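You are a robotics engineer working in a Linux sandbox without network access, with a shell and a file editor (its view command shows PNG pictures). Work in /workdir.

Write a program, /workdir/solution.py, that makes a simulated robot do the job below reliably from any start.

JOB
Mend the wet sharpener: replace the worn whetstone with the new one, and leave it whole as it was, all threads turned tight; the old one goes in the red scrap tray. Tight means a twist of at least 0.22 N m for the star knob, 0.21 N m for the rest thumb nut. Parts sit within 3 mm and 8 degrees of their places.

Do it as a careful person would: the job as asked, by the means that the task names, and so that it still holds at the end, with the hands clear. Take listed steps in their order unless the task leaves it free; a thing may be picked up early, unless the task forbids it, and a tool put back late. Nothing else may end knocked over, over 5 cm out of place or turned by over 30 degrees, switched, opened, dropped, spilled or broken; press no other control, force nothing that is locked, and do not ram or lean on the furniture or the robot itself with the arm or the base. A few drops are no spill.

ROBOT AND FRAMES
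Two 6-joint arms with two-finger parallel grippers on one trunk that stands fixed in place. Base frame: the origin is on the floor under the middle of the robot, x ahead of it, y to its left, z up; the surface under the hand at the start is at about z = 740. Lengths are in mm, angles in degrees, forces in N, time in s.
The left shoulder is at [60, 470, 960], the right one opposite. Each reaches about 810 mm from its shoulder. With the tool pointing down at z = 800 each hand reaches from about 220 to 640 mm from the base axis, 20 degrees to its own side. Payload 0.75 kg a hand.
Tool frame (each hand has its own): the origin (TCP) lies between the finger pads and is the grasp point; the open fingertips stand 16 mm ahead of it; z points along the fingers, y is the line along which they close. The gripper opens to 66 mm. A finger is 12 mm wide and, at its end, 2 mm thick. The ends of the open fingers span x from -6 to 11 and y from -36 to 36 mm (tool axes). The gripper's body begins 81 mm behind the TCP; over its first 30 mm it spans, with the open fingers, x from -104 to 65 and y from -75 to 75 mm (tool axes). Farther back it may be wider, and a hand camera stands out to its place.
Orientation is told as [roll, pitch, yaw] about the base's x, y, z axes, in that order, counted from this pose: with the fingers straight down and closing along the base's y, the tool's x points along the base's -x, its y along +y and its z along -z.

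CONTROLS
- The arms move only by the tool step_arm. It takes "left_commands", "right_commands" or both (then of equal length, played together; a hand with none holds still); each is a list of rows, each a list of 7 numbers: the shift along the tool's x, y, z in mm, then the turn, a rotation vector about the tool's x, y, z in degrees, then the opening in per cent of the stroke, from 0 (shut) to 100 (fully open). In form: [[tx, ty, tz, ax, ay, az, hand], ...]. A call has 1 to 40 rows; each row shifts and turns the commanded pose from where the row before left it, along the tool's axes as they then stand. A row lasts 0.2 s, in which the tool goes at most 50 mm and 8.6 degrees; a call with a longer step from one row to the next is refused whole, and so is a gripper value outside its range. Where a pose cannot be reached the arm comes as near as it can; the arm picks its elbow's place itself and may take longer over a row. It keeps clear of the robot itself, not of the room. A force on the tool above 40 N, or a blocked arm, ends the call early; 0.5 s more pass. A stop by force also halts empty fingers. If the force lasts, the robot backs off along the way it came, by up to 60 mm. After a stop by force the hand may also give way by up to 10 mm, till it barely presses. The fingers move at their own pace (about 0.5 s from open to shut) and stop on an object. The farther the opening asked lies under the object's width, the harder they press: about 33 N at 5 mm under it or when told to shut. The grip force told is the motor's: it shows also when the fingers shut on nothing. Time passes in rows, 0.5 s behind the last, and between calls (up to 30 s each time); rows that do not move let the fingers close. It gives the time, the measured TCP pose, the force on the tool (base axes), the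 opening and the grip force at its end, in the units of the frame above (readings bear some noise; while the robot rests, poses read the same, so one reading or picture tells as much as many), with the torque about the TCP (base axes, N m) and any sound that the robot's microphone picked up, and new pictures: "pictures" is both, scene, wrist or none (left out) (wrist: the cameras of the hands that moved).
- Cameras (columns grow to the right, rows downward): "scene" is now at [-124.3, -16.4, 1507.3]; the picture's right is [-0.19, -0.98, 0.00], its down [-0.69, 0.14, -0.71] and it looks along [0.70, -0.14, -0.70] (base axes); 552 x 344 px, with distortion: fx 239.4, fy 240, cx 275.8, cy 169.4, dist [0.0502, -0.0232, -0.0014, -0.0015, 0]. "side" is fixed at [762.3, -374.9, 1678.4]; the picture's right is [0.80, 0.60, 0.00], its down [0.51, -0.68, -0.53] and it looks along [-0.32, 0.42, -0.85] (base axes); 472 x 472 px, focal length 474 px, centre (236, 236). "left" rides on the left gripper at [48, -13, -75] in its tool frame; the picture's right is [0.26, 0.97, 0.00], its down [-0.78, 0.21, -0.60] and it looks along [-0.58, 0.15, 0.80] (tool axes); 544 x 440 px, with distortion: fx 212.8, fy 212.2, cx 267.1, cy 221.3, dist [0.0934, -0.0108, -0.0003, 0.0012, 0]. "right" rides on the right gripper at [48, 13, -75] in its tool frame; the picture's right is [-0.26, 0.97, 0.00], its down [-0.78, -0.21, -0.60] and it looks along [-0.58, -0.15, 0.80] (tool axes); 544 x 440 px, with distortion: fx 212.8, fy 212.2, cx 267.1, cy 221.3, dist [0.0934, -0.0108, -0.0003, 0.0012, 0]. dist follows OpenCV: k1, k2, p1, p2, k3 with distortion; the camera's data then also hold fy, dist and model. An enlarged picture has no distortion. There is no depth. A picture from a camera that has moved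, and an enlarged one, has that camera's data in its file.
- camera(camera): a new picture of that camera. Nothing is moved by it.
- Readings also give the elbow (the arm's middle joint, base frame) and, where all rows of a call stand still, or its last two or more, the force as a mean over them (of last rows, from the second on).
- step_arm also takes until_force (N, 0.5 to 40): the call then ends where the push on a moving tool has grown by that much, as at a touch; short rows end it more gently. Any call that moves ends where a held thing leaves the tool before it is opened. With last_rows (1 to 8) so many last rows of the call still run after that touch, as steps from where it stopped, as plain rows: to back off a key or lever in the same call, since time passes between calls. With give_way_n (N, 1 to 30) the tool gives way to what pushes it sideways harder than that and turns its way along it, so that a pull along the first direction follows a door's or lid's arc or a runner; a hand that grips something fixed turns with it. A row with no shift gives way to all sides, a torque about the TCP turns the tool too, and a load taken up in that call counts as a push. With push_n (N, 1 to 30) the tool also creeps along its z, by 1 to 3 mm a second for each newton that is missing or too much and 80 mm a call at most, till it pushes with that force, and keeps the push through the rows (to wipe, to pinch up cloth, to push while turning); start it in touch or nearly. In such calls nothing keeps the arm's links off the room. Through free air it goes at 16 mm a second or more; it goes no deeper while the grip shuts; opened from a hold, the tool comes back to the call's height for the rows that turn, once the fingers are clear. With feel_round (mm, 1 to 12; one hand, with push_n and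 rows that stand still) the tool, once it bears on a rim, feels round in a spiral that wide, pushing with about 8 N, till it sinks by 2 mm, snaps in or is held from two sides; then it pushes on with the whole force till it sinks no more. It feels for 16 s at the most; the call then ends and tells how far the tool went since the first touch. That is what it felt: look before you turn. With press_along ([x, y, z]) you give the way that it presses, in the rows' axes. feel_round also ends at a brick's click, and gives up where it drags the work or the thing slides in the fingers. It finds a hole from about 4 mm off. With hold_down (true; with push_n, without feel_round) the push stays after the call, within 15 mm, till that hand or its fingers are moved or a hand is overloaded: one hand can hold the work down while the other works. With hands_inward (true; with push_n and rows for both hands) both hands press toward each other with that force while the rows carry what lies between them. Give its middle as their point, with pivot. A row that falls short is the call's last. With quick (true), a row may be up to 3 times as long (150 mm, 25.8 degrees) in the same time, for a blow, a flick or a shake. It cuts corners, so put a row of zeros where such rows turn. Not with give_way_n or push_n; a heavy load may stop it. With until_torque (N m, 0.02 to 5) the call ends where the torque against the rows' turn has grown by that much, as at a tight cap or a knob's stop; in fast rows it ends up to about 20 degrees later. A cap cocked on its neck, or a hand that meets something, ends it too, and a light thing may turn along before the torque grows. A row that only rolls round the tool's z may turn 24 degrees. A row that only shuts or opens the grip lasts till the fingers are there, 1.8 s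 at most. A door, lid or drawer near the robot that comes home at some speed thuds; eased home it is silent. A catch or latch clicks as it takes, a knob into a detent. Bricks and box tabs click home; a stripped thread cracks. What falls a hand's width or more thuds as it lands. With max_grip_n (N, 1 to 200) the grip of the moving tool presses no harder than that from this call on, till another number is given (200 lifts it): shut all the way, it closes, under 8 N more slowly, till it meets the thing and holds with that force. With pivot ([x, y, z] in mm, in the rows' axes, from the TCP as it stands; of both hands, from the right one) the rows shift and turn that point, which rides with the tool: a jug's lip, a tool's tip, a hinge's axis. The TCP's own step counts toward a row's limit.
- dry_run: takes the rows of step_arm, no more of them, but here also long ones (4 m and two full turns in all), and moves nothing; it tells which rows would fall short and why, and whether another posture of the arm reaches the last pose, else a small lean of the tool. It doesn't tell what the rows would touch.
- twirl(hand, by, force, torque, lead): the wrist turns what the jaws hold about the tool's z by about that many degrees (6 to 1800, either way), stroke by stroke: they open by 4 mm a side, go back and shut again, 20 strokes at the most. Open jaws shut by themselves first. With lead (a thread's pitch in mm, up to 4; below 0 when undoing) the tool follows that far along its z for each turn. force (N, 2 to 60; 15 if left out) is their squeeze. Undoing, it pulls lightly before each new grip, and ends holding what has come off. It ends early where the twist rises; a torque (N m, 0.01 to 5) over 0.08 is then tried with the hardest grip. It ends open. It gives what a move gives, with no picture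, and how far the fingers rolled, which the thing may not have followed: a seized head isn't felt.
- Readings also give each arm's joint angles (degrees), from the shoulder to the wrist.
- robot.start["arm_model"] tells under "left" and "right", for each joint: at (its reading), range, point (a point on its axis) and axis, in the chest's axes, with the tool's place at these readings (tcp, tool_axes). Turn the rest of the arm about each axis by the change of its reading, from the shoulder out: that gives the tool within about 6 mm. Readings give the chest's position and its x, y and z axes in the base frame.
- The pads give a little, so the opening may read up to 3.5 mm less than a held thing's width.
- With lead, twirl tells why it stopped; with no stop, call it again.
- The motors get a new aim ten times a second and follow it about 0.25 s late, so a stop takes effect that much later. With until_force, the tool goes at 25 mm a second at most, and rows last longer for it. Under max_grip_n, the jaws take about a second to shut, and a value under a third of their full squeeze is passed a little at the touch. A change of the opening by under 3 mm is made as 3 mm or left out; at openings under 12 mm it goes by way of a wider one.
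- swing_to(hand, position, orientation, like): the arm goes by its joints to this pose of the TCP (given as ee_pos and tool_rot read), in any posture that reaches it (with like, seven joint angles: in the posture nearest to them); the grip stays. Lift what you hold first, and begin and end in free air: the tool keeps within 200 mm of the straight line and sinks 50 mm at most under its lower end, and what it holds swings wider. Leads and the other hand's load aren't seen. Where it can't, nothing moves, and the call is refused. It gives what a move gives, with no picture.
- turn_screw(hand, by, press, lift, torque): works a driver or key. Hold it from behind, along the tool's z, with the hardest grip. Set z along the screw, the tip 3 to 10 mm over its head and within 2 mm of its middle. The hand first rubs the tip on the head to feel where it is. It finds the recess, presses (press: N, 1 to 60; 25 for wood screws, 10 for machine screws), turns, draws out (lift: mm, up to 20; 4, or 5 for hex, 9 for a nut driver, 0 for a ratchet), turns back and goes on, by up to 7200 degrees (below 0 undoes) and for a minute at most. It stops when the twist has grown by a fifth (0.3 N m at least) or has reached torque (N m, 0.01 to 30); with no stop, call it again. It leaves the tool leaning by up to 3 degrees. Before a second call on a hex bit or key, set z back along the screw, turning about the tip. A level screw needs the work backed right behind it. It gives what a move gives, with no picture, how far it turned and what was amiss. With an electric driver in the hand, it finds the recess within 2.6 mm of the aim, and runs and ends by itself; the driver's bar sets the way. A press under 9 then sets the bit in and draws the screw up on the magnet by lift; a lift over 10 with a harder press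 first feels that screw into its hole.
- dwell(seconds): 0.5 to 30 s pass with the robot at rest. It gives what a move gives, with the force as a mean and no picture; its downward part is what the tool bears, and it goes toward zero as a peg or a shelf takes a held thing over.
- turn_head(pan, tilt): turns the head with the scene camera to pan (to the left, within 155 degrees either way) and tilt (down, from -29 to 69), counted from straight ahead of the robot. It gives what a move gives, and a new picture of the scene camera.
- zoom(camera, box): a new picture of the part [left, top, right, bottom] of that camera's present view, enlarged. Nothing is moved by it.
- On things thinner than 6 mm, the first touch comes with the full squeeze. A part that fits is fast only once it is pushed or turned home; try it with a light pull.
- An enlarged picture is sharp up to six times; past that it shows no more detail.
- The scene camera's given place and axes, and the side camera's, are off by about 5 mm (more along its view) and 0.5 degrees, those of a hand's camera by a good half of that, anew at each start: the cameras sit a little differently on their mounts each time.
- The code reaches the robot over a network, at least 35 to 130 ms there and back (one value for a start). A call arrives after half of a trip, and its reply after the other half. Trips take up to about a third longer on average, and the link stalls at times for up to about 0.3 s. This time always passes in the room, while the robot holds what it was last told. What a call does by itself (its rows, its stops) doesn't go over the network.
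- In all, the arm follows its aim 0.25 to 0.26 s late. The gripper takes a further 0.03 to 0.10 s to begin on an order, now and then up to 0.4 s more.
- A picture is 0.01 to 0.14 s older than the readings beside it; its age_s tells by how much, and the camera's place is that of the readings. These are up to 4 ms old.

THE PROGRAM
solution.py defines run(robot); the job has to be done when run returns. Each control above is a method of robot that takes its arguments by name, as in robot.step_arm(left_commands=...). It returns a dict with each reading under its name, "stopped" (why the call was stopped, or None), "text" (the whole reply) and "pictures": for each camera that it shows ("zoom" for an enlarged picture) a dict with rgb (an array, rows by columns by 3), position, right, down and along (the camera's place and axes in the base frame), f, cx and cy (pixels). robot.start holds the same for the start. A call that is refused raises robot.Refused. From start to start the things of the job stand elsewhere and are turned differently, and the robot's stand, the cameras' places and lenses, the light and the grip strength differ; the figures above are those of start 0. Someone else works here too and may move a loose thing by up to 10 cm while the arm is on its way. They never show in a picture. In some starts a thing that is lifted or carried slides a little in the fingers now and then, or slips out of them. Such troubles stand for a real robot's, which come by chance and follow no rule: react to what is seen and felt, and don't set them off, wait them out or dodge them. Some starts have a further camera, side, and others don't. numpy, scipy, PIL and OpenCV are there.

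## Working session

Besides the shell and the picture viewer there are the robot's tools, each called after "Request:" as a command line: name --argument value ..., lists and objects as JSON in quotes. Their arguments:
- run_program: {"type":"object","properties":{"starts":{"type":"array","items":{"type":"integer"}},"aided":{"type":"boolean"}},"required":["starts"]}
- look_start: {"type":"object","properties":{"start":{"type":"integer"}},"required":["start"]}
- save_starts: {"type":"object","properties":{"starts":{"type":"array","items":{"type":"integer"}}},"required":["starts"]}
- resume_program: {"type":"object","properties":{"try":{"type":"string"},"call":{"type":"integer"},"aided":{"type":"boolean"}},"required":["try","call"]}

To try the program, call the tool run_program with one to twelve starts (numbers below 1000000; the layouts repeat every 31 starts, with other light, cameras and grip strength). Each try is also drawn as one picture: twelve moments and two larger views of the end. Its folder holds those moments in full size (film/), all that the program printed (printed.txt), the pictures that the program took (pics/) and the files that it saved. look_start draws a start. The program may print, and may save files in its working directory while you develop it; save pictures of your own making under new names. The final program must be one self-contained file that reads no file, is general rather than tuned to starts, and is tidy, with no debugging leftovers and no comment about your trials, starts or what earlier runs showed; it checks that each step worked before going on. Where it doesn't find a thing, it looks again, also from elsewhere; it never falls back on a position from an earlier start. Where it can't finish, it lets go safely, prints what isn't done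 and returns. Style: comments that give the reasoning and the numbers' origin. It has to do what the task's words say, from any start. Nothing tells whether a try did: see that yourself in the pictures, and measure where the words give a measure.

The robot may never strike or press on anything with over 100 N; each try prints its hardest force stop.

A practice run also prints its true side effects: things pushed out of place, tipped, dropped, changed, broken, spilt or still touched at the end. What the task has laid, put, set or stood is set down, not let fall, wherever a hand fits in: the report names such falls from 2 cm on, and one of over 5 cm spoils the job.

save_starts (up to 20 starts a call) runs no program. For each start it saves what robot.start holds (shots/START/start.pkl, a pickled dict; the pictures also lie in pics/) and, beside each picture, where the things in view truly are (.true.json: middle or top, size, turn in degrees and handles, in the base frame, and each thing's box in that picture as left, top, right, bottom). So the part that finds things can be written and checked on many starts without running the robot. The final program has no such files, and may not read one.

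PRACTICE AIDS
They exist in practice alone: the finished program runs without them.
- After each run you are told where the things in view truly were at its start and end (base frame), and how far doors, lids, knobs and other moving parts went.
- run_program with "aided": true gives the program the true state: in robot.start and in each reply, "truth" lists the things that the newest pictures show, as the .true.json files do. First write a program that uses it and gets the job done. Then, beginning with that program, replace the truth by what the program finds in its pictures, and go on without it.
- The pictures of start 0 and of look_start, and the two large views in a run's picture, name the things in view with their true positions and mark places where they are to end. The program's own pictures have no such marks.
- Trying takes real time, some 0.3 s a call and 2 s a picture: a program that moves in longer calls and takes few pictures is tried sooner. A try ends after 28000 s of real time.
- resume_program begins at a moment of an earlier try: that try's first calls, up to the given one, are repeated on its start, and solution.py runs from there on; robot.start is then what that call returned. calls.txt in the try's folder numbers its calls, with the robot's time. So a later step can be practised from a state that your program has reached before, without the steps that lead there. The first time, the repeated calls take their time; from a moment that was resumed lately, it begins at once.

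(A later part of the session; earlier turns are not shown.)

```bash
cd /workdir && ls && wc -l src/* dev/* t/* && cat build.sh && cat src/1_geometry.py src/2_*.py
```

```text
build.sh
dev
mk.sh
mont.py
pics
runs
sheet.py
shots
solution.py
src
start0
summ.py
t
v
      133 src/1_geometry.py
      240 src/2_shapes.py
      204 src/3_vision.py
      160 src/4_model.py
      181 src/5_arm.py
      223 src/6_hand.py
      118 src/7_bench.py
      327 src/8_job.py
       51 dev/D.pkl
        9 dev/F.pkl
        8 dev/F2.pkl
      225 dev/arm1.py
       53 dev/ba.py
       17 dev/base0.py
       24 dev/e1.py
       19 dev/e10.py
       29 dev/e11.py
       23 dev/e2.py
        8 dev/e3.py
       21 dev/e4.py
       21 dev/e5.py
       24 dev/e6.py
       20 dev/e7.py
       10 dev/e8.py
       14 dev/e9.py
       11 dev/fing0.py
   450915 dev/fit0.pkl
   451058 dev/fit1.pkl
      122 dev/hooks.py
       37 dev/kin.py
       24 dev/model0.py
      526 dev/old_solution.py
        1 dev/opt.py
       38 dev/state_knob.pkl
       39 dev/state_knob2.pkl
       29 dev/state_nut.pkl
       31 dev/state_nut10.pkl
       31 dev/state_nut11.pkl
       37 dev/state_nut2.pkl
       31 dev/state_nut3.pkl
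       28 dev/state_nut4.pkl
       34 dev/state_nut5.pkl
       24 dev/state_nut6.pkl
       31 dev/state_nut7.pkl
       31 dev/state_nut8.pkl
       31 dev/state_nut9.pkl
       56 dev/state_rest.pkl
       41 dev/state_stone.pkl
       33 dev/state_stone2.pkl
       34 dev/state_stone3.pkl
       20 dev/t1.py
       21 dev/t2.py
       21 dev/t3.py
       19 dev/t4.py
       29 dev/t5.py
       33 dev/t6.py
       16 dev/t7.py
       28 dev/t8.py
       37 dev/vis0.py
      181 dev/vis1.py
       20 dev/x1.py
       24 t/common.py
        4 t/moves.py
        6 t/scene.py
   905894 total
#!/bin/bash
# ./build.sh [dev files] : final program, plus optional debug hooks
cat src/[1-8]_*.py "$@" > solution.py
"""Replace the worn whetstone of the wet sharpener with the new one.

The sharpener comes apart from the top: drip feeder, two thumb nuts, tool rest, star knob and
flange are laid on its board, the worn stone goes into the tray, and the new stone and the other
parts go back in reverse order, as the leaflet shows.

The fits leave one or two millimetres, and the arms' readings are off by far more than that. So
all places come from the cameras: outline models of the sharpener and its parts are matched to the
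edges in the pictures. The match of the sharpener calibrates the hand that took the picture; the
match of a part tells where it lies, or how it sits between the fingers.

Lengths are in mm, angles in degrees, forces in N and torques in N m. A pose is a 4 x 4 matrix,
and is given in the sharpener's frame unless said otherwise: the origin lies on the board's top
under the spindle, x points to the drip feeder, y to the left and z up.
"""
from collections import namedtuple

import cv2
import numpy as np
from scipy.spatial import ConvexHull


class Trouble(Exception):
    """A step went wrong in a way that a fresh attempt may put right."""


class GiveUp(Exception):
    """The job cannot be carried on."""


# ------------------------------------------------------------------------------------- geometry

EX, EY, EZ = np.eye(3)
ORIGIN = np.zeros(3)
DOWN = np.diag([-1.0, 1.0, -1.0])       # the tool's axes at roll, pitch and yaw zero


def length(v):
    return np.linalg.norm(v, axis=-1)


def unit(v):
    v = np.asarray(v, float)
    return v / np.maximum(length(v), 1e-9)[..., None]


def turn(vector):
    """The rotation matrix of a rotation vector."""
    return cv2.Rodrigues(np.radians(np.asarray(vector, float)))[0]


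def turn_vector(R):
    """The rotation vector of a rotation matrix."""
    skew = np.array([R[2, 1] - R[1, 2], R[0, 2] - R[2, 0], R[1, 0] - R[0, 1]]) / 2
    return unit(skew) * np.degrees(np.arctan2(length(skew), (np.trace(R) - 1) / 2))


def frame(R=np.eye(3), place=ORIGIN):
    T = np.eye(4)
    T[:3, :3], T[:3, 3] = R, place
    return T


def at(x=0, y=0, z=0, yaw=0):
    """The pose of an upright thing."""
    return frame(turn(yaw * EZ), (x, y, z))


def down(place, yaw=0, pitch=0):
    """The pose of a tool that points down; pitch leans the hand to its camera's side."""
    return frame(turn(yaw * EZ) @ turn(-pitch * EY) @ DOWN, place)


def up(T, by):
    return at(z=by) @ T


def inverse(T):
    return frame(T[:3, :3].T, -T[:3, :3].T @ T[:3, 3])


def apply(T, points):
    return np.asarray(points, float) @ T[:3, :3].T + T[:3, 3]


def shifted(T, change, pivot):
    """T, shifted by change[:3] and turned about the pivot by change[3:]."""
    R = turn(change[3:])
    return frame(R, pivot + change[:3] - R @ pivot) @ T


def offset(T, reference, point=ORIGIN):
    """The shift (of a point that rides with the pose) and the turn from the reference to T."""
    return np.r_[apply(T, point) - apply(reference, point),
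                 turn_vector(T[:3, :3] @ reference[:3, :3].T)]


def heading(v):
    return np.degrees(np.arctan2(v[1], v[0]))


def upright(T):
    return at(*T[:3, 3], heading(T[:, 0]))


def tilt(T):
    return np.degrees(np.arccos(min(1.0, abs(T[2, 2]))))


def spaced(low, high, step):
    """Even steps, none longer than step, from low to high."""
    return np.linspace(low, high, int(np.ceil(abs(high - low) / step)) + 1)


def eased(count):
    """Shares of a way, slow at both ends, with no step longer than one in count."""
    return (1 - np.cos(np.linspace(0, np.pi, int(count * np.pi / 2) + 2)[1:])) / 2


def lattice(*axes):
    return np.stack(np.meshgrid(*axes, indexing="ij"), -1).reshape(-1, len(axes))


def variances(*spreads):
    return np.diag(np.square(np.hstack(spreads).astype(float)))


def kalman(state, covariance, slope, residual, noise):
    """A state and its covariance after a measurement that differs by residual."""
    gain = covariance @ slope.T @ np.linalg.inv(slope @ covariance @ slope.T + noise)
    return state + gain @ residual, covariance - gain @ slope @ covariance


# --------------------------------------------------------------------------------------- shapes
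# A shape tells which of its edges face an eye, which lines of sight it blocks and which ground it
# covers. Edges are rows of 12 numbers: a point, the edge's direction, the outward direction and
# a tone, which is how the shape's colour differs from its background's (a direction in Lab).
# Going by colour differences rather than colours makes the match indifferent to light and cast.

ANY = (0, 0, 0)
DARK, BRIGHT = (-1, 0, 0), (1, 0, 0)
GREEN, BLUE, RED = (0, -1, 0), (0, 0, -1), (0, 0.9, 0.45)
ORANGE, BRASS = (0.1, 0.7, 0.7), (0.3, 0, 0.95)
BLACK_ON_GREEN = (-0.7, 0.7, 0)


def edge_rows(points, along, outward, tone, keep=slice(None)):
    columns = [np.broadcast_to(c, points.shape) for c in (points, along, outward, tone)]
    return np.hstack(columns)[keep]


def straight_edge(a, b, outward, tone, step):
    count = max(1, int(length(b - a) / step))
    shares = (np.arange(count) + 0.5) / count
    return edge_rows(a + shares[:, None] * (b - a), unit(b - a), outward, tone)


def compass(radius, step):
    """Angles round a circle, about step apart on it, and the outward direction at each."""
    count = max(15, int(2 * np.pi * radius / step))
    angles = (np.arange(count) + 0.5) * 2 * np.pi / count
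    return angles, np.stack([np.cos(angles), np.sin(angles), np.zeros(count)], 1)


def slab_span(eye, sights, low, high):
    """The shares of the lines of sight at which they enter and leave the range low to high."""
    sights = np.where(np.abs(sights) < 1e-9, 1e-9, sights)
    a, b = (low - eye) / sights, (high - eye) / sights
    return np.minimum(a, b), np.maximum(a, b)


def tube_span(eye, sights, radius):
    """As slab_span, for an endless tube round the z axis."""
    square = length(sights[:, :2]) ** 2 + 1e-12
    middle = -(sights[:, :2] @ eye[:2]) / square
    room = middle ** 2 - (eye[:2] @ eye[:2] - radius ** 2) / square
    half = np.sqrt(np.maximum(room, 0))
    return np.where(room > 0, middle - half, 9.0), np.where(room > 0, middle + half, -9.0)


class Round:
    """An upright cylinder or ring. show names the edges that are sharp enough to match:
    top, far (the top's far half), foot, side, bore and floor (the bore's lower end)."""

    def __init__(self, radius, z, place=(0, 0), bore=0, tone=ANY, show=""):
        self.radius, self.bore, self.tone, self.show = radius, bore, tone, show.split()
        self.bottom, self.top = z
        self.axis = np.array([*place, 0.0])
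        self.middle = self.axis + self.top * EZ

    def edges(self, eye, step):
        eye = eye - self.axis
        for name in self.show:
            if name == "side":
                yield from self.sides(eye, step)
                continue
            radius, sign = (self.bore, -1) if name in ("bore", "floor") else (self.radius, 1)
            _, out = compass(radius, step)
            rim, along = self.axis + radius * out, np.cross(EZ, out)
            facing = sign * (out @ eye - radius) > 0
            if name in ("foot", "floor"):
                yield edge_rows(rim + self.bottom * EZ, along, -EZ, self.tone, facing)
            else:
                # Where the wall faces the eye, the top borders on the shape's own colour.
                tone = np.where(facing[:, None], 0, self.tone)
                keep = ~facing if name == "far" else slice(None)
                yield edge_rows(rim + self.top * EZ, along, sign * out, tone, keep)

    def sides(self, eye, step):
        distance = length(eye[:2])
        if distance > 1.3 * self.radius:
            for sign in (-1, 1):
                angle = np.arctan2(eye[1], eye[0]) + sign * np.arccos(self.radius / distance)
                out = np.array([np.cos(angle), np.sin(angle), 0])
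                foot = self.axis + self.radius * out
                yield straight_edge(foot + (self.bottom + 0.5) * EZ, foot + (self.top - 0.5) * EZ,
                                    out, self.tone, step)

    def hides(self, eye, sights, grow):
        eye = eye - self.axis
        a, b = slab_span(eye[2], sights[:, 2], self.bottom - grow, self.top + grow)
        c, d = tube_span(eye, sights, self.radius + grow)
        enter, leave = np.maximum(np.maximum(a, c), 0), np.minimum(np.minimum(b, d), 1)
        if not self.bore:
            return enter < leave
        c, d = tube_span(eye, sights, self.bore - grow)
        return (enter < leave) & ((enter < c) | (d < leave))

    def covers(self, points):
        distance = np.hypot(points[:, 0] - self.axis[0], points[:, 1] - self.axis[1])
        return (distance <= self.radius) & (distance >= self.bore)


class Star(Round):
    """An upright prism whose radius swells five times round by the height of its lobes."""

    def __init__(self, radius, lobe, z, tone):
        super().__init__(radius, z, tone=tone)
        self.lobe = lobe

    def edges(self, eye, step):
        angles, out = compass(self.radius, step)
        radius = (self.radius + self.lobe * np.cos(5 * angles))[:, None]
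        swell = (-5 * self.lobe * np.sin(5 * angles))[:, None]
        rim, along = radius * out, unit(radius * np.cross(EZ, out) + swell * out)
        normal = np.cross(along, EZ)
        facing = (normal * (eye - rim)).sum(1) > 0
        yield edge_rows(rim + self.top * EZ, along, normal, self.tone, ~facing)
        yield edge_rows(rim + self.bottom * EZ, along, -EZ, self.tone, facing)

    def hides(self, eye, sights, grow):
        # The shape's own edges (grow < 0) can only be hidden by its core.
        core = Round(self.radius + np.sign(grow) * self.lobe, (self.bottom, self.top))
        return core.hides(eye, sights, grow)


class Spot:
    """A flat round patch that differs in tone from what surrounds it."""

    def __init__(self, radius, z, tone, place=(0, 0)):
        self.radius, self.top, self.tone, self.middle = radius, z, tone, np.array([*place, z])

    def edges(self, eye, step):
        _, out = compass(self.radius, step)
        yield edge_rows(self.middle + self.radius * out, np.cross(EZ, out), out, self.tone)

    def hides(self, eye, sights, grow):
        return np.zeros(len(sights), bool)

    def covers(self, points):
        return np.zeros(len(points), bool)


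class Block:
    """A box with edges rounded by soft; with a wall, it is open at the top. show names the edges to
    match: top, side and foot on the outline, and with crease also between two faces in view."""

    def __init__(self, x, y, z, soft=0, wall=np.inf, tone=ANY, show=""):
        self.low, self.high = np.array([x, y, z], float).T
        self.soft, self.wall, self.tone, self.show = soft, wall, tone, show.split()
        self.middle, self.top = (self.low + self.high) / 2, z[1]

    def edges(self, eye, step):
        half = (self.high - self.low) / 2 - self.soft
        for axis in range(3):
            along, across, over = np.roll(np.eye(3), -axis, 0)
            for u, v in ((a * across, b * over) for a in (-1, 1) for b in (-1, 1)):
                if ("foot", "side", "top")[int((u + v)[2]) + 1] in self.show:
                    middle, run = self.middle + (u + v) * half, along * half
                    for normal, outward, tone in self.rims(eye - middle, u, v):
                        rim = middle + self.soft * normal
                        yield straight_edge(rim - run, rim + run, outward, tone, step)

    def rims(self, eye, u, v):
        """How the rounded edge between the faces that look along u and v shows to the eye."""
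        a, b = eye @ u, eye @ v
        if min(a, b) > self.soft:
            if "crease" in self.show:
                yield unit(u + v), u, ANY
            return
        graze = np.arccos(min(1.0, self.soft / max(np.hypot(a, b), 1e-9)))
        for angle in (np.arctan2(b, a) - graze, np.arctan2(b, a) + graze):
            if np.cos(angle) > 0 and np.sin(angle) > 0:
                normal = np.cos(angle) * u + np.sin(angle) * v
                yield normal, normal, self.tone

    def hides(self, eye, sights, grow):
        inset = 0.42 * self.soft - grow         # 1 - 1 / sqrt(3): inside the rounded corners
        enter, leave = slab_span(eye, sights, self.low + inset, self.high - inset)
        return (np.maximum(enter.max(1), 0) < np.minimum(leave.min(1), 1)) & np.isinf(self.wall)

    def covers(self, points):
        depth = np.minimum(points[:, :2] - self.low[:2], self.high[:2] - points[:, :2]).min(1)
        return (depth >= 0) & (depth <= self.wall)


class Hull:
    """A dark convex body, with some lines on it to match."""

    def __init__(self, corners, lines=()):
        self.middle, self.lines = np.mean(corners, 0), lines
        self.planes = ConvexHull(corners).equations

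    def edges(self, eye, step):
        for a, b in self.lines:
            normal = unit(np.cross(b - a, eye - a))
            yield straight_edge(a, b, normal * np.sign(normal @ (a - self.middle)), DARK, step)

    def hides(self, eye, sights, grow):
        height = self.planes[:, :3] @ eye + self.planes[:, 3] - grow
        slope = sights @ self.planes[:, :3].T
        crossing = -height / np.where(np.abs(slope) < 1e-9, 1e-9, slope)
        return np.where(slope < 0, crossing, 0).max(1) < np.where(slope >= 0, crossing, 1).min(1)


class Body:
    """Shapes that move as one."""

    def __init__(self, shapes, pose=np.eye(4)):
        self.shapes, self.pose = shapes, pose

    def moved(self, move):
        return Body(self.shapes, move @ self.pose)


class Relief:
    """A map of how high things stand on and round the board. The hands always come straight
    from above, so a hand that clears this map also has a free way there and back."""

    CELL = 2.0
    X, Y = spaced(-300, 400, CELL), spaced(-640, 640, CELL)

    def __init__(self, bodies, margin):
        """Everything counts as wider by the margin."""
        ground = lattice(self.X, self.Y, [0])
        heights = np.full(len(ground), float(TABLE))
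        for body in bodies:
            local = apply(inverse(upright(body.pose)), ground)
            for shape in body.shapes:
                top = np.where(shape.covers(local), shape.top + body.pose[2, 3], TABLE)
                heights = np.maximum(heights, top)
        size = 2 * int(round(margin / self.CELL)) + 1
        disc = cv2.getStructuringElement(cv2.MORPH_ELLIPSE, (size, size))
        self.heights = cv2.dilate(heights.reshape(len(self.X), len(self.Y)), disc)

    def under(self, points):
        cells = np.rint((points[:, :2] - (self.X[0], self.Y[0])) / self.CELL).astype(int)
        return self.heights[tuple(np.clip(cells, 0, np.subtract(self.heights.shape, 1)).T)]

    def clearance(self, points):
        return (points[:, 2] - self.under(points)).min()
```

```bash
cd /workdir && cat src/3_*.py src/4_*.py
```

```text
# --------------------------------------------------------------------------------------- vision

# move: the rigid correction of the bodies; share, count: the edge points that found an edge in
# the picture; information: the inverse covariance of the correction.
Match = namedtuple("Match", "move share count information")


class View:
    """A picture with its camera. told is the camera's pose in the base frame as the robot gives
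    it; pose is the best knowledge of it."""

    def __init__(self, picture):
        rgb = np.ascontiguousarray(picture["rgb"], np.float32) / 255
        self.lab = cv2.cvtColor(cv2.GaussianBlur(rgb, (0, 0), 0.7), cv2.COLOR_RGB2Lab)
        self.size = np.array(rgb.shape[1::-1])
        self.focal = np.array([picture["f"], picture.get("fy", picture["f"])])
        self.centre = np.array([picture["cx"], picture["cy"]]) - 0.5    # counts from pixel middles
        self.distortion = picture.get("dist", np.zeros(5))
        u, _, v = np.linalg.svd(np.transpose([picture[k] for k in ("right", "down", "along")]))
        self.pose = self.told = frame(u @ v, picture["position"])

    @property
    def eye(self):
        return self.pose[:3, 3]

    def pixel_size(self, point):
        return length(point - self.eye) / self.focal[0]

    def project(self, points):
        local = (points - self.eye) @ self.pose[:3, :3]
        depth = np.maximum(local[..., 2], 1e-3)
        x, y = local[..., 0] / depth, local[..., 1] / depth
        square = np.minimum(x * x + y * y, 4.0)     # the lens polynomial folds back farther out
        k1, k2, p1, p2, k3 = self.distortion
        radial = 1 + square * (k1 + square * (k2 + square * k3))
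        u = x * radial + 2 * p1 * x * y + p2 * (square + 2 * x * x)
        v = y * radial + 2 * p2 * x * y + p1 * (square + 2 * y * y)
        return np.stack([u, v], -1) * self.focal + self.centre

    def shows(self, points):
        pixels = self.project(points)
        ahead = unit(points - self.eye) @ self.pose[:3, 2] > 0.45
        return ahead & ((pixels > 3) & (pixels < self.size - 4)).all(-1)

    def gradients(self, blur):
        """The colour step across and down the picture, scaled to the height of a sharp edge."""
        lab = cv2.GaussianBlur(self.lab, (0, 0), blur)
        return [cv2.Sobel(lab, -1, *order) / 8 * 2.5 * blur for order in ((1, 0), (0, 1))]


def hidden(eye, points, bodies, grow, short):
    """Which points lie behind the bodies, were these larger by grow. The last stretch (short) of
    each line of sight is left out, so that a thing doesn't hide what it merely touches."""
    sights = points - eye - short * unit(points - eye)
    result = np.zeros(len(points), bool)
    for body in bodies:
        local_eye, local_sights = apply(inverse(body.pose), eye), sights @ body.pose[:3, :3]
        for shape in body.shapes:
            result |= shape.hides(local_eye, local_sights, grow)
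    return result


class Outline:
    """Points on the edges that the bodies show to a camera, some pixels (spacing) apart, each
    with its tone and with the outward normal of its edge in the picture. With others given, it
    holds only the points that are in the picture and not behind those."""

    def __init__(self, view, bodies, others=None, spacing=4.0):
        rows = [np.zeros((0, 12))]
        for body in bodies:
            eye, R = apply(inverse(body.pose), view.eye), body.pose[:3, :3]
            for shape in body.shapes:
                step = spacing * view.pixel_size(apply(body.pose, shape.middle))
                rows += [np.hstack([apply(body.pose, e[:, :3]), e[:, 3:6] @ R.T, e[:, 6:9] @ R.T,
                                    e[:, 9:]]) for e in shape.edges(eye, step)]
        rows = np.vstack(rows)
        if others is not None:
            rows = rows[view.shows(rows[:, :3])]
            rows = rows[~hidden(view.eye, rows[:, :3], others, 0.7, 5)]
        rows = rows[~hidden(view.eye, rows[:, :3], bodies, -0.25, 0.3)]
        self.points, along, outward, self.tones = np.split(rows, 4, axis=1)
        self.pixels = view.project(self.points)
        self.tangents = unit(view.project(self.points + 0.1 * along) - self.pixels)
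        normals = self.tangents[:, ::-1] * (1, -1)
        outward = view.project(self.points + 0.1 * outward) - self.pixels
        self.normals = normals * np.where((outward * normals).sum(1) < 0, -1, 1)[:, None]

    def contrast(self, steps):
        """How well the colour steps from outside to inside agree with the points' tones."""
        toned = np.maximum((steps * self.tones).sum(-1), 0)
        return np.where(self.tones.any(1), toned, length(steps))

    def nearby_edges(self, view, reach):
        """The four strongest edges within reach (pixels) of each point: their distance along the
        normal, and a weight that is a half for a step of 6 in Lab. Steps under 2.5 are grain."""
        distances = np.arange(-reach - 2, reach + 2.1, 0.5)
        line = self.pixels + distances[:, None, None] * self.normals
        colours = np.mean([sample(view.lab, line + aside * self.tangents)
                           for aside in (-1.2, 0, 1.2)], 0)
        profile = self.contrast(colours[:-4] - colours[4:]).T
        before, middle, after = profile[:, :-2], profile[:, 1:-1], profile[:, 2:]
        height = np.where((middle > before) & (middle >= after) & (middle > 2.5), middle, 0)
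        bend = np.minimum(before - 2 * middle + after, -1e-6)
        peak = np.where(height > 0, distances[3:-3] + 0.25 * (before - after) / bend, 0)
        best = np.argsort(-height, 1)[:, :4]
        peak, height = np.take_along_axis(peak, best, 1), np.take_along_axis(height, best, 1)
        return peak, height / (height + 6)

    def sway(self, view, pivot):
        """How far each point moves along its normal per mm of shift and per degree of turn."""
        shifts = np.transpose([((view.project(self.points + 0.01 * axis) - self.pixels)
                                * self.normals).sum(1) / 0.01 for axis in np.eye(3)])
        return np.hstack([shifts, np.radians(np.cross(self.points - pivot, shifts))])

    def scores(self, view, gradients, placings):
        """For each placing of all the points: how well the picture's edges run through them."""
        right, below = (sample(g, view.project(placings), cv2.BORDER_CONSTANT) for g in gradients)
        across = -right * self.normals[:, :1] - below * self.normals[:, 1:]
        along = length(right * self.tangents[:, :1] + below * self.tangents[:, 1:])
        # An edge of any tone is met by chance more often, so it counts half.
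        strength = self.contrast(across) * np.where(self.tones.any(1), 1, 0.5)
        strength = np.maximum(strength - along, 0)
        return (strength / (strength + 8)).mean(-1)


def sample(image, pixels, border=cv2.BORDER_REPLICATE):
    pixels = np.clip(pixels, -9, 9999).astype(np.float32)
    return cv2.remap(image, pixels[..., 0], pixels[..., 1], cv2.INTER_LINEAR, borderMode=border)


def match(view, bodies, others, pivot, covariance, reaches):
    """Move the bodies, as far as the covariance (of shift and turn about the pivot) makes likely,
    so that their outline lies on the picture's edges. Each point pulls toward the edges near it,
    ever more narrowly, so that shadows and strange edges lose their hold."""
    prior, move = np.linalg.inv(covariance), np.eye(4)
    for reach in reaches:
        outline = Outline(view, [body.moved(move) for body in bodies], others)
        if len(outline.points) < 8:
            return Match(np.eye(4), 0, 0, prior)
        distances, weights = outline.nearby_edges(view, reach)
        sway, change = outline.sway(view, apply(move, pivot)), np.zeros(6)
        pull_home = -prior @ offset(move, np.eye(4), pivot)
        for width in np.geomspace(reach / 2, 0.7, 7):
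            near = weights * np.exp(-0.5 * ((distances - (sway @ change)[:, None]) / width) ** 2)
            # 0.15 stands for "none of these edges"; neighbours err alike, so four count as one.
            near /= (near.sum(1, keepdims=True) + 0.15) * 4 * width ** 2
            information = sway.T * near.sum(1) @ sway + prior
            change = np.linalg.solve(information, sway.T @ (near * distances).sum(1) + pull_home)
        move = shifted(move, change, apply(move, pivot))
    found = ((np.abs(distances - (sway @ change)[:, None]) < 1.2) & (weights > 0)).any(1)
    return Match(move, found.mean(), found.sum(), information)


def best_move(view, bodies, others, moves, blur):
    """Of the given rigid moves, the one that lays the bodies' outline best on the picture."""
    outline = Outline(view, bodies, others, spacing=6)
    if len(moves) == 1 or not len(outline.points):
        return np.eye(4)
    moves = np.array(moves)
    placings = outline.points @ moves[:, :3, :3].transpose(0, 2, 1) + moves[:, None, :3, 3]
    return moves[outline.scores(view, view.gradients(blur), placings).argmax()]


def fit(view, body, others, moves, covariance, reaches=(6, 3)):
    """The body's pose and its match, starting from the best of the given moves."""
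    body = body.moved(best_move(view, [body], others, moves, 1.5))
    found = match(view, [body], others, body.pose[:3, 3], covariance, reaches)
    return found.move @ body.pose, found


def aim_camera(view, bodies, others, span, covariance):
    """Correct the view's pose by bodies whose places are known. The camera may be turned by up
    to span degrees from where it is believed to point."""
    if span:
        sweep = spaced(-span, span, span / 7)
        turns = lattice(sweep, sweep, sweep[3:-3:2]) @ view.pose[:3, :3].T
        moves = [shifted(np.eye(4), np.r_[ORIGIN, vector], view.eye) for vector in turns]
        view.pose = inverse(best_move(view, bodies, others, moves, 2.2)) @ view.pose
    found = match(view, bodies, others, view.eye, covariance, (8, 4, 3) if span else (6, 3))
    view.pose = inverse(found.move) @ view.pose
    return found


def likely_poses(view, shapes, centre, span, yaws, support):
    """The best few upright poses for the shapes within span (in x and y) of the centre, best
    first. support gives the height at which they would stand at each place."""
    pixel, gradients, found = view.pixel_size(centre), view.gradients(1.4), []
    # The outline changes with the line of sight, so the area is split in tiles of 60 pixels.
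    tiles = np.ceil(np.multiply(span, (2, 2)) / (60 * pixel))
    half = span / tiles
    shifts = lattice(*(spaced(-h, h, 2.5 * pixel) for h in half), [0])
    for tile in lattice(*((2 * np.arange(n) + 1 - n) * h for n, h in zip(tiles, half)), [0]):
        places = centre + tile + shifts
        places[:, 2] = support(places)
        if not view.shows(places).any():
            continue
        middle = np.median(places, 0)
        for yaw in yaws:
            outline = Outline(view, [Body(shapes, at(*middle, yaw))], spacing=5)
            scores = outline.scores(view, gradients, outline.points + (places - middle)[:, None])
            found.append((scores.max(), at(*places[scores.argmax()], yaw)))
    return [pose for _, pose in sorted(found, key=lambda pair: -pair[0])[:6]]


# ---------------------------------------------------------------------------------------- model
# The sizes are those of the sharpener, its parts and the gripper, as measured in pictures.

TABLE = -12                             # the board is 12 thick
BOARD_HEIGHT = 740 - TABLE              # over the floor; the table's height is given as 740
DECK = 76                               # the top of the green housing
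MIDDLE = np.array([30.0, 0, DECK])      # of the housing; edges to match crowd round it
POSTS = ((-47, 95), (-47, -95))

SHARPENER = Body([
    Block((-120, 180), (-390, 390), (TABLE, 0), tone=DARK, show="top"),                 # board
    Block((-100, 149.5), (-120, 120), (4, DECK), soft=8, tone=GREEN, show="top side"),  # housing
    Round(80, (DECK, 91), bore=75.5, tone=BLACK_ON_GREEN, show="far side foot"),        # trough
    Block((83, 145), (-31, 31), (DECK, 114.6), show="top side crease"),         # feeder's socket
    Round(22.5, (DECK, 91.4)),                                      # boss that centres the stone
    *(Round(11, (DECK, 113), post, tone=DARK, show="side") for post in POSTS),
    *(Round(4, (113, 136), post) for post in POSTS),                            # threaded studs
    *(Spot(2.75, 137, BRIGHT, post) for post in POSTS)])
SPINDLE = Body([Round(5, (91, 133)), Spot(3, 134, BRIGHT)])
# The leaflet leans back behind the board; these steps enclose it.
LEAFLET = Body([Block((205 + 20 * k, 400), (-260, 260), (TABLE, 50 + 48 * k)) for k in range(5)])

TIPS = 16.2                             # how far the fingertips stand ahead of the TCP
PADS = np.array([2, 0, TIPS - 5])       # the middle of the pads' last 10 mm


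def finger_pair(gap, corners):
    """Both fingers' corners in the tool's frame, from one finger's with y counted from its pad."""
    return [(np.array(corners) + (0, gap / 2, 0)) * (1, sign, 1) for sign in (-1, 1)]


def finger_ends(gap):
    """The fingers' last 47 mm, with the three edges of each that the hand's camera sees sharply."""
    corners = [(7.9, -0.2, 15.2), (-1.5, -0.2, 15.2), (-18, 4.3, -31.7), (7.9, 2.85, 15.2),
               (13.7, 14.7, -12.9), (-1.5, 2.85, 15.2), (21.3, 4.3, -31.7), (17.6, 22.6, -31.7),
               (-18, 22.6, -31.7)]
    return Body([Hull(c, (c[0:2], c[1:3], c[3:5])) for c in finger_pair(gap, corners)])


# Sections through a finger, from its tip to the gripper's body: z, and the ranges of x and y.
FINGER = ((TIPS, (-2, 8), (0, 3)), (-32, (-19, 22), (0, 23)), (-50, (-25, 27), (0, 28)),
          (-81, (-25, 27), (0, 28)))
FINGER_SECTIONS = np.array([lattice(x, y, [z]) for z, x, y in FINGER])
# The gripper's body as the robot's description gives it, and the camera's mount behind that.
GRIPPER = np.vstack([lattice(spaced(-104, 65, 13), spaced(-75, 75, 13), [-81]),
                     lattice((-104, 70), spaced(-75, 75, 13), (-96, -111, -130, -150))])


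def fingers(gap):
    return Body([Hull(c) for c in finger_pair(gap, FINGER_SECTIONS.reshape(-1, 3))])


def hand_points(gap):
    """Points all over the hand, in the tool's frame."""
    edges = np.linspace(FINGER_SECTIONS[:-1], FINGER_SECTIONS[1:], 7).reshape(-1, 3)
    return np.vstack([GRIPPER, *finger_pair(gap, edges)])


def grips(tips, pitches, yaws=(0,), asides=(0,)):
    """Tool poses in a part's frame, with the fingertips that high over the part's base and the
    gap's middle that far aside from its axis. Pitch gives a hand more reach."""
    return [at(yaw=yaw) @ down((0, aside, tips + 5), 0, pitch) @ frame(place=-PADS)
            for yaw in yaws for pitch in pitches for aside in asides]


class Part(Body):
    """A loose thing; its frame lies in the middle of its base.

    period: the turn after which it looks the same, 0 if it is round
    seat: its pose on the whole sharpener
    entry: how far over the seat its base is clear of the spindle, studs or socket
    width, opening: the gap of the fingers when they hold it, and when they come down round it
    stand: where it is best laid aside, on the left; mirrored for the right hand
    tight: the twist that the job asks for its thread
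    """

    def __init__(self, name, shapes, period=0, seat=None, entry=0, grips=(), width=0, opening=0,
                 weight=0, stand=None, tight=None):
        super().__init__(shapes, seat)
        self.name, self.period, self.seat, self.entry = name, period, seat, entry
        self.grips, self.width, self.opening, self.weight = grips, width, opening, weight
        self.stand, self.tight = stand, tight
        self.spins = [at(yaw=yaw) for yaw in range(0, 360, period or 15)]
        self.height = max(shape.top for shape in shapes)
        ground = lattice(*2 * [spaced(-112, 112, 4)], [0])
        self.sole = ground[np.any([shape.covers(ground) for shape in shapes], 0)]
        self.radius = length(self.sole).max()
        self.untouched = seat is not None

    def guided(self, pose):
        """How far the part has to rise from that pose to be clear of its spindle or socket."""
        beside, over = length((pose - self.seat)[:2, 3]), (pose - self.seat)[2, 3]
        return max(0, self.entry - over) if beside < 15 else 0


def make_feeder():
    shapes = [Block((-25, 25), (-25, 25), (0, 64.2), soft=4, show="top side"),
              Round(16.5, (64.2, 72.3), tone=BLUE, show="far side foot"),
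              Block((-69, -25), (-3.5, 3.5), (12, 32))]
    # The fingertips stay above the spout, so the feeder can be taken by either pair of faces.
    return Part("drip feeder", shapes, 360, at(114, 0, 103), entry=11.6, width=48.9, opening=64,
                grips=grips(39, range(-40, 41, 8), (0, 90, 180, 270)), weight=1.0, stand=(-90, 360))


def make_nut(side, post, stand):
    shapes = [Round(13.4, (0, 16), bore=4.5, tone=BRASS, show="far side"), Spot(4.5, 16, DARK)]
    return Part(side + " thumb nut", shapes, 0, at(*post, 121), entry=16, width=27.5, opening=44,
                grips=grips(5, (0, -6, -12)), weight=0.3, stand=stand, tight=0.21)


def make_rest():
    shapes = [Block((-12.7, 12.7), (-109.6, 109.6), (0, 8), tone=BRIGHT, show="top foot"),
              Block((-3, 3), (-60, 60), (8, 19.5), show="top crease"),
              *(Spot(4.7, 8, DARK, (0, y)) for _, y in POSTS)]
    return Part("tool rest", shapes, 360, at(-47, 0, 113), entry=24, width=5.4, opening=20,
                grips=grips(10.5, (0,), (90, 270)), weight=1.0, stand=(-46, 275))


def make_knob():
    # One pad lies on a lobe, the other across the hollow opposite.
    return Part("star knob", [Star(16.3, 1.87, (9.75, 21), DARK), Round(9, (0, 9.75))], 72,
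                at(0, 0, 119, -18), entry=15, width=32.4, opening=52,
                grips=grips(6, (0, -6, -12), (90, 270)), weight=0.2, stand=(100, 80), tight=0.22)


def make_flange():
    shapes = [Round(28.8, (0, 4), tone=BRIGHT, show="far foot"),
              Round(12.7, (4, 14), bore=6.05, show="top bore")]
    return Part("stone flange", shapes, 0, at(0, 0, 105), entry=29, width=25.1, opening=42,
                grips=grips(6.5, (0, -7, -14)), weight=0.4, stand=(-97, 290))


def make_stone(name, shapes):
    # A stone is wider than the gripper and is taken by its wall. The hand leans so that the inner
    # finger passes beside the spindle; at more than 32 degrees the stone would droop.
    return Part(name, shapes, 0, at(0, 0, 85), entry=6.4, width=39.5, opening=47,
                grips=grips(9.5, (24, 32), asides=(-45, 45)), weight=4.5, stand=(-45, 200))


def make_worn_stone():
    grooves = map(Spot, (35.4, 38.5, 42, 47.9, 53, 56.9), 6 * [20], 3 * (BRIGHT, DARK))
    return make_stone("worn stone", [Round(64.7, (0, 20), bore=25, show="top"), *grooves])


def make_new_stone():
    stone = make_stone("new stone", [Round(64.7, (0, 20), bore=25, tone=ORANGE,
                                           show="top side foot bore floor")])
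    stone.pose, stone.untouched = None, False
    return stone


BATTENS = 12                            # the new stone waits on battens this high
TRAY_FLOOR = 4


def make_tray():
    return Part("scrap tray", [Block((-93, 93), (-93, 93), (0, TRAY_FLOOR)),
                               Block((-93, 93), (-93, 93), (0, 22), 3.7, 6, RED, "top")], 90)
```

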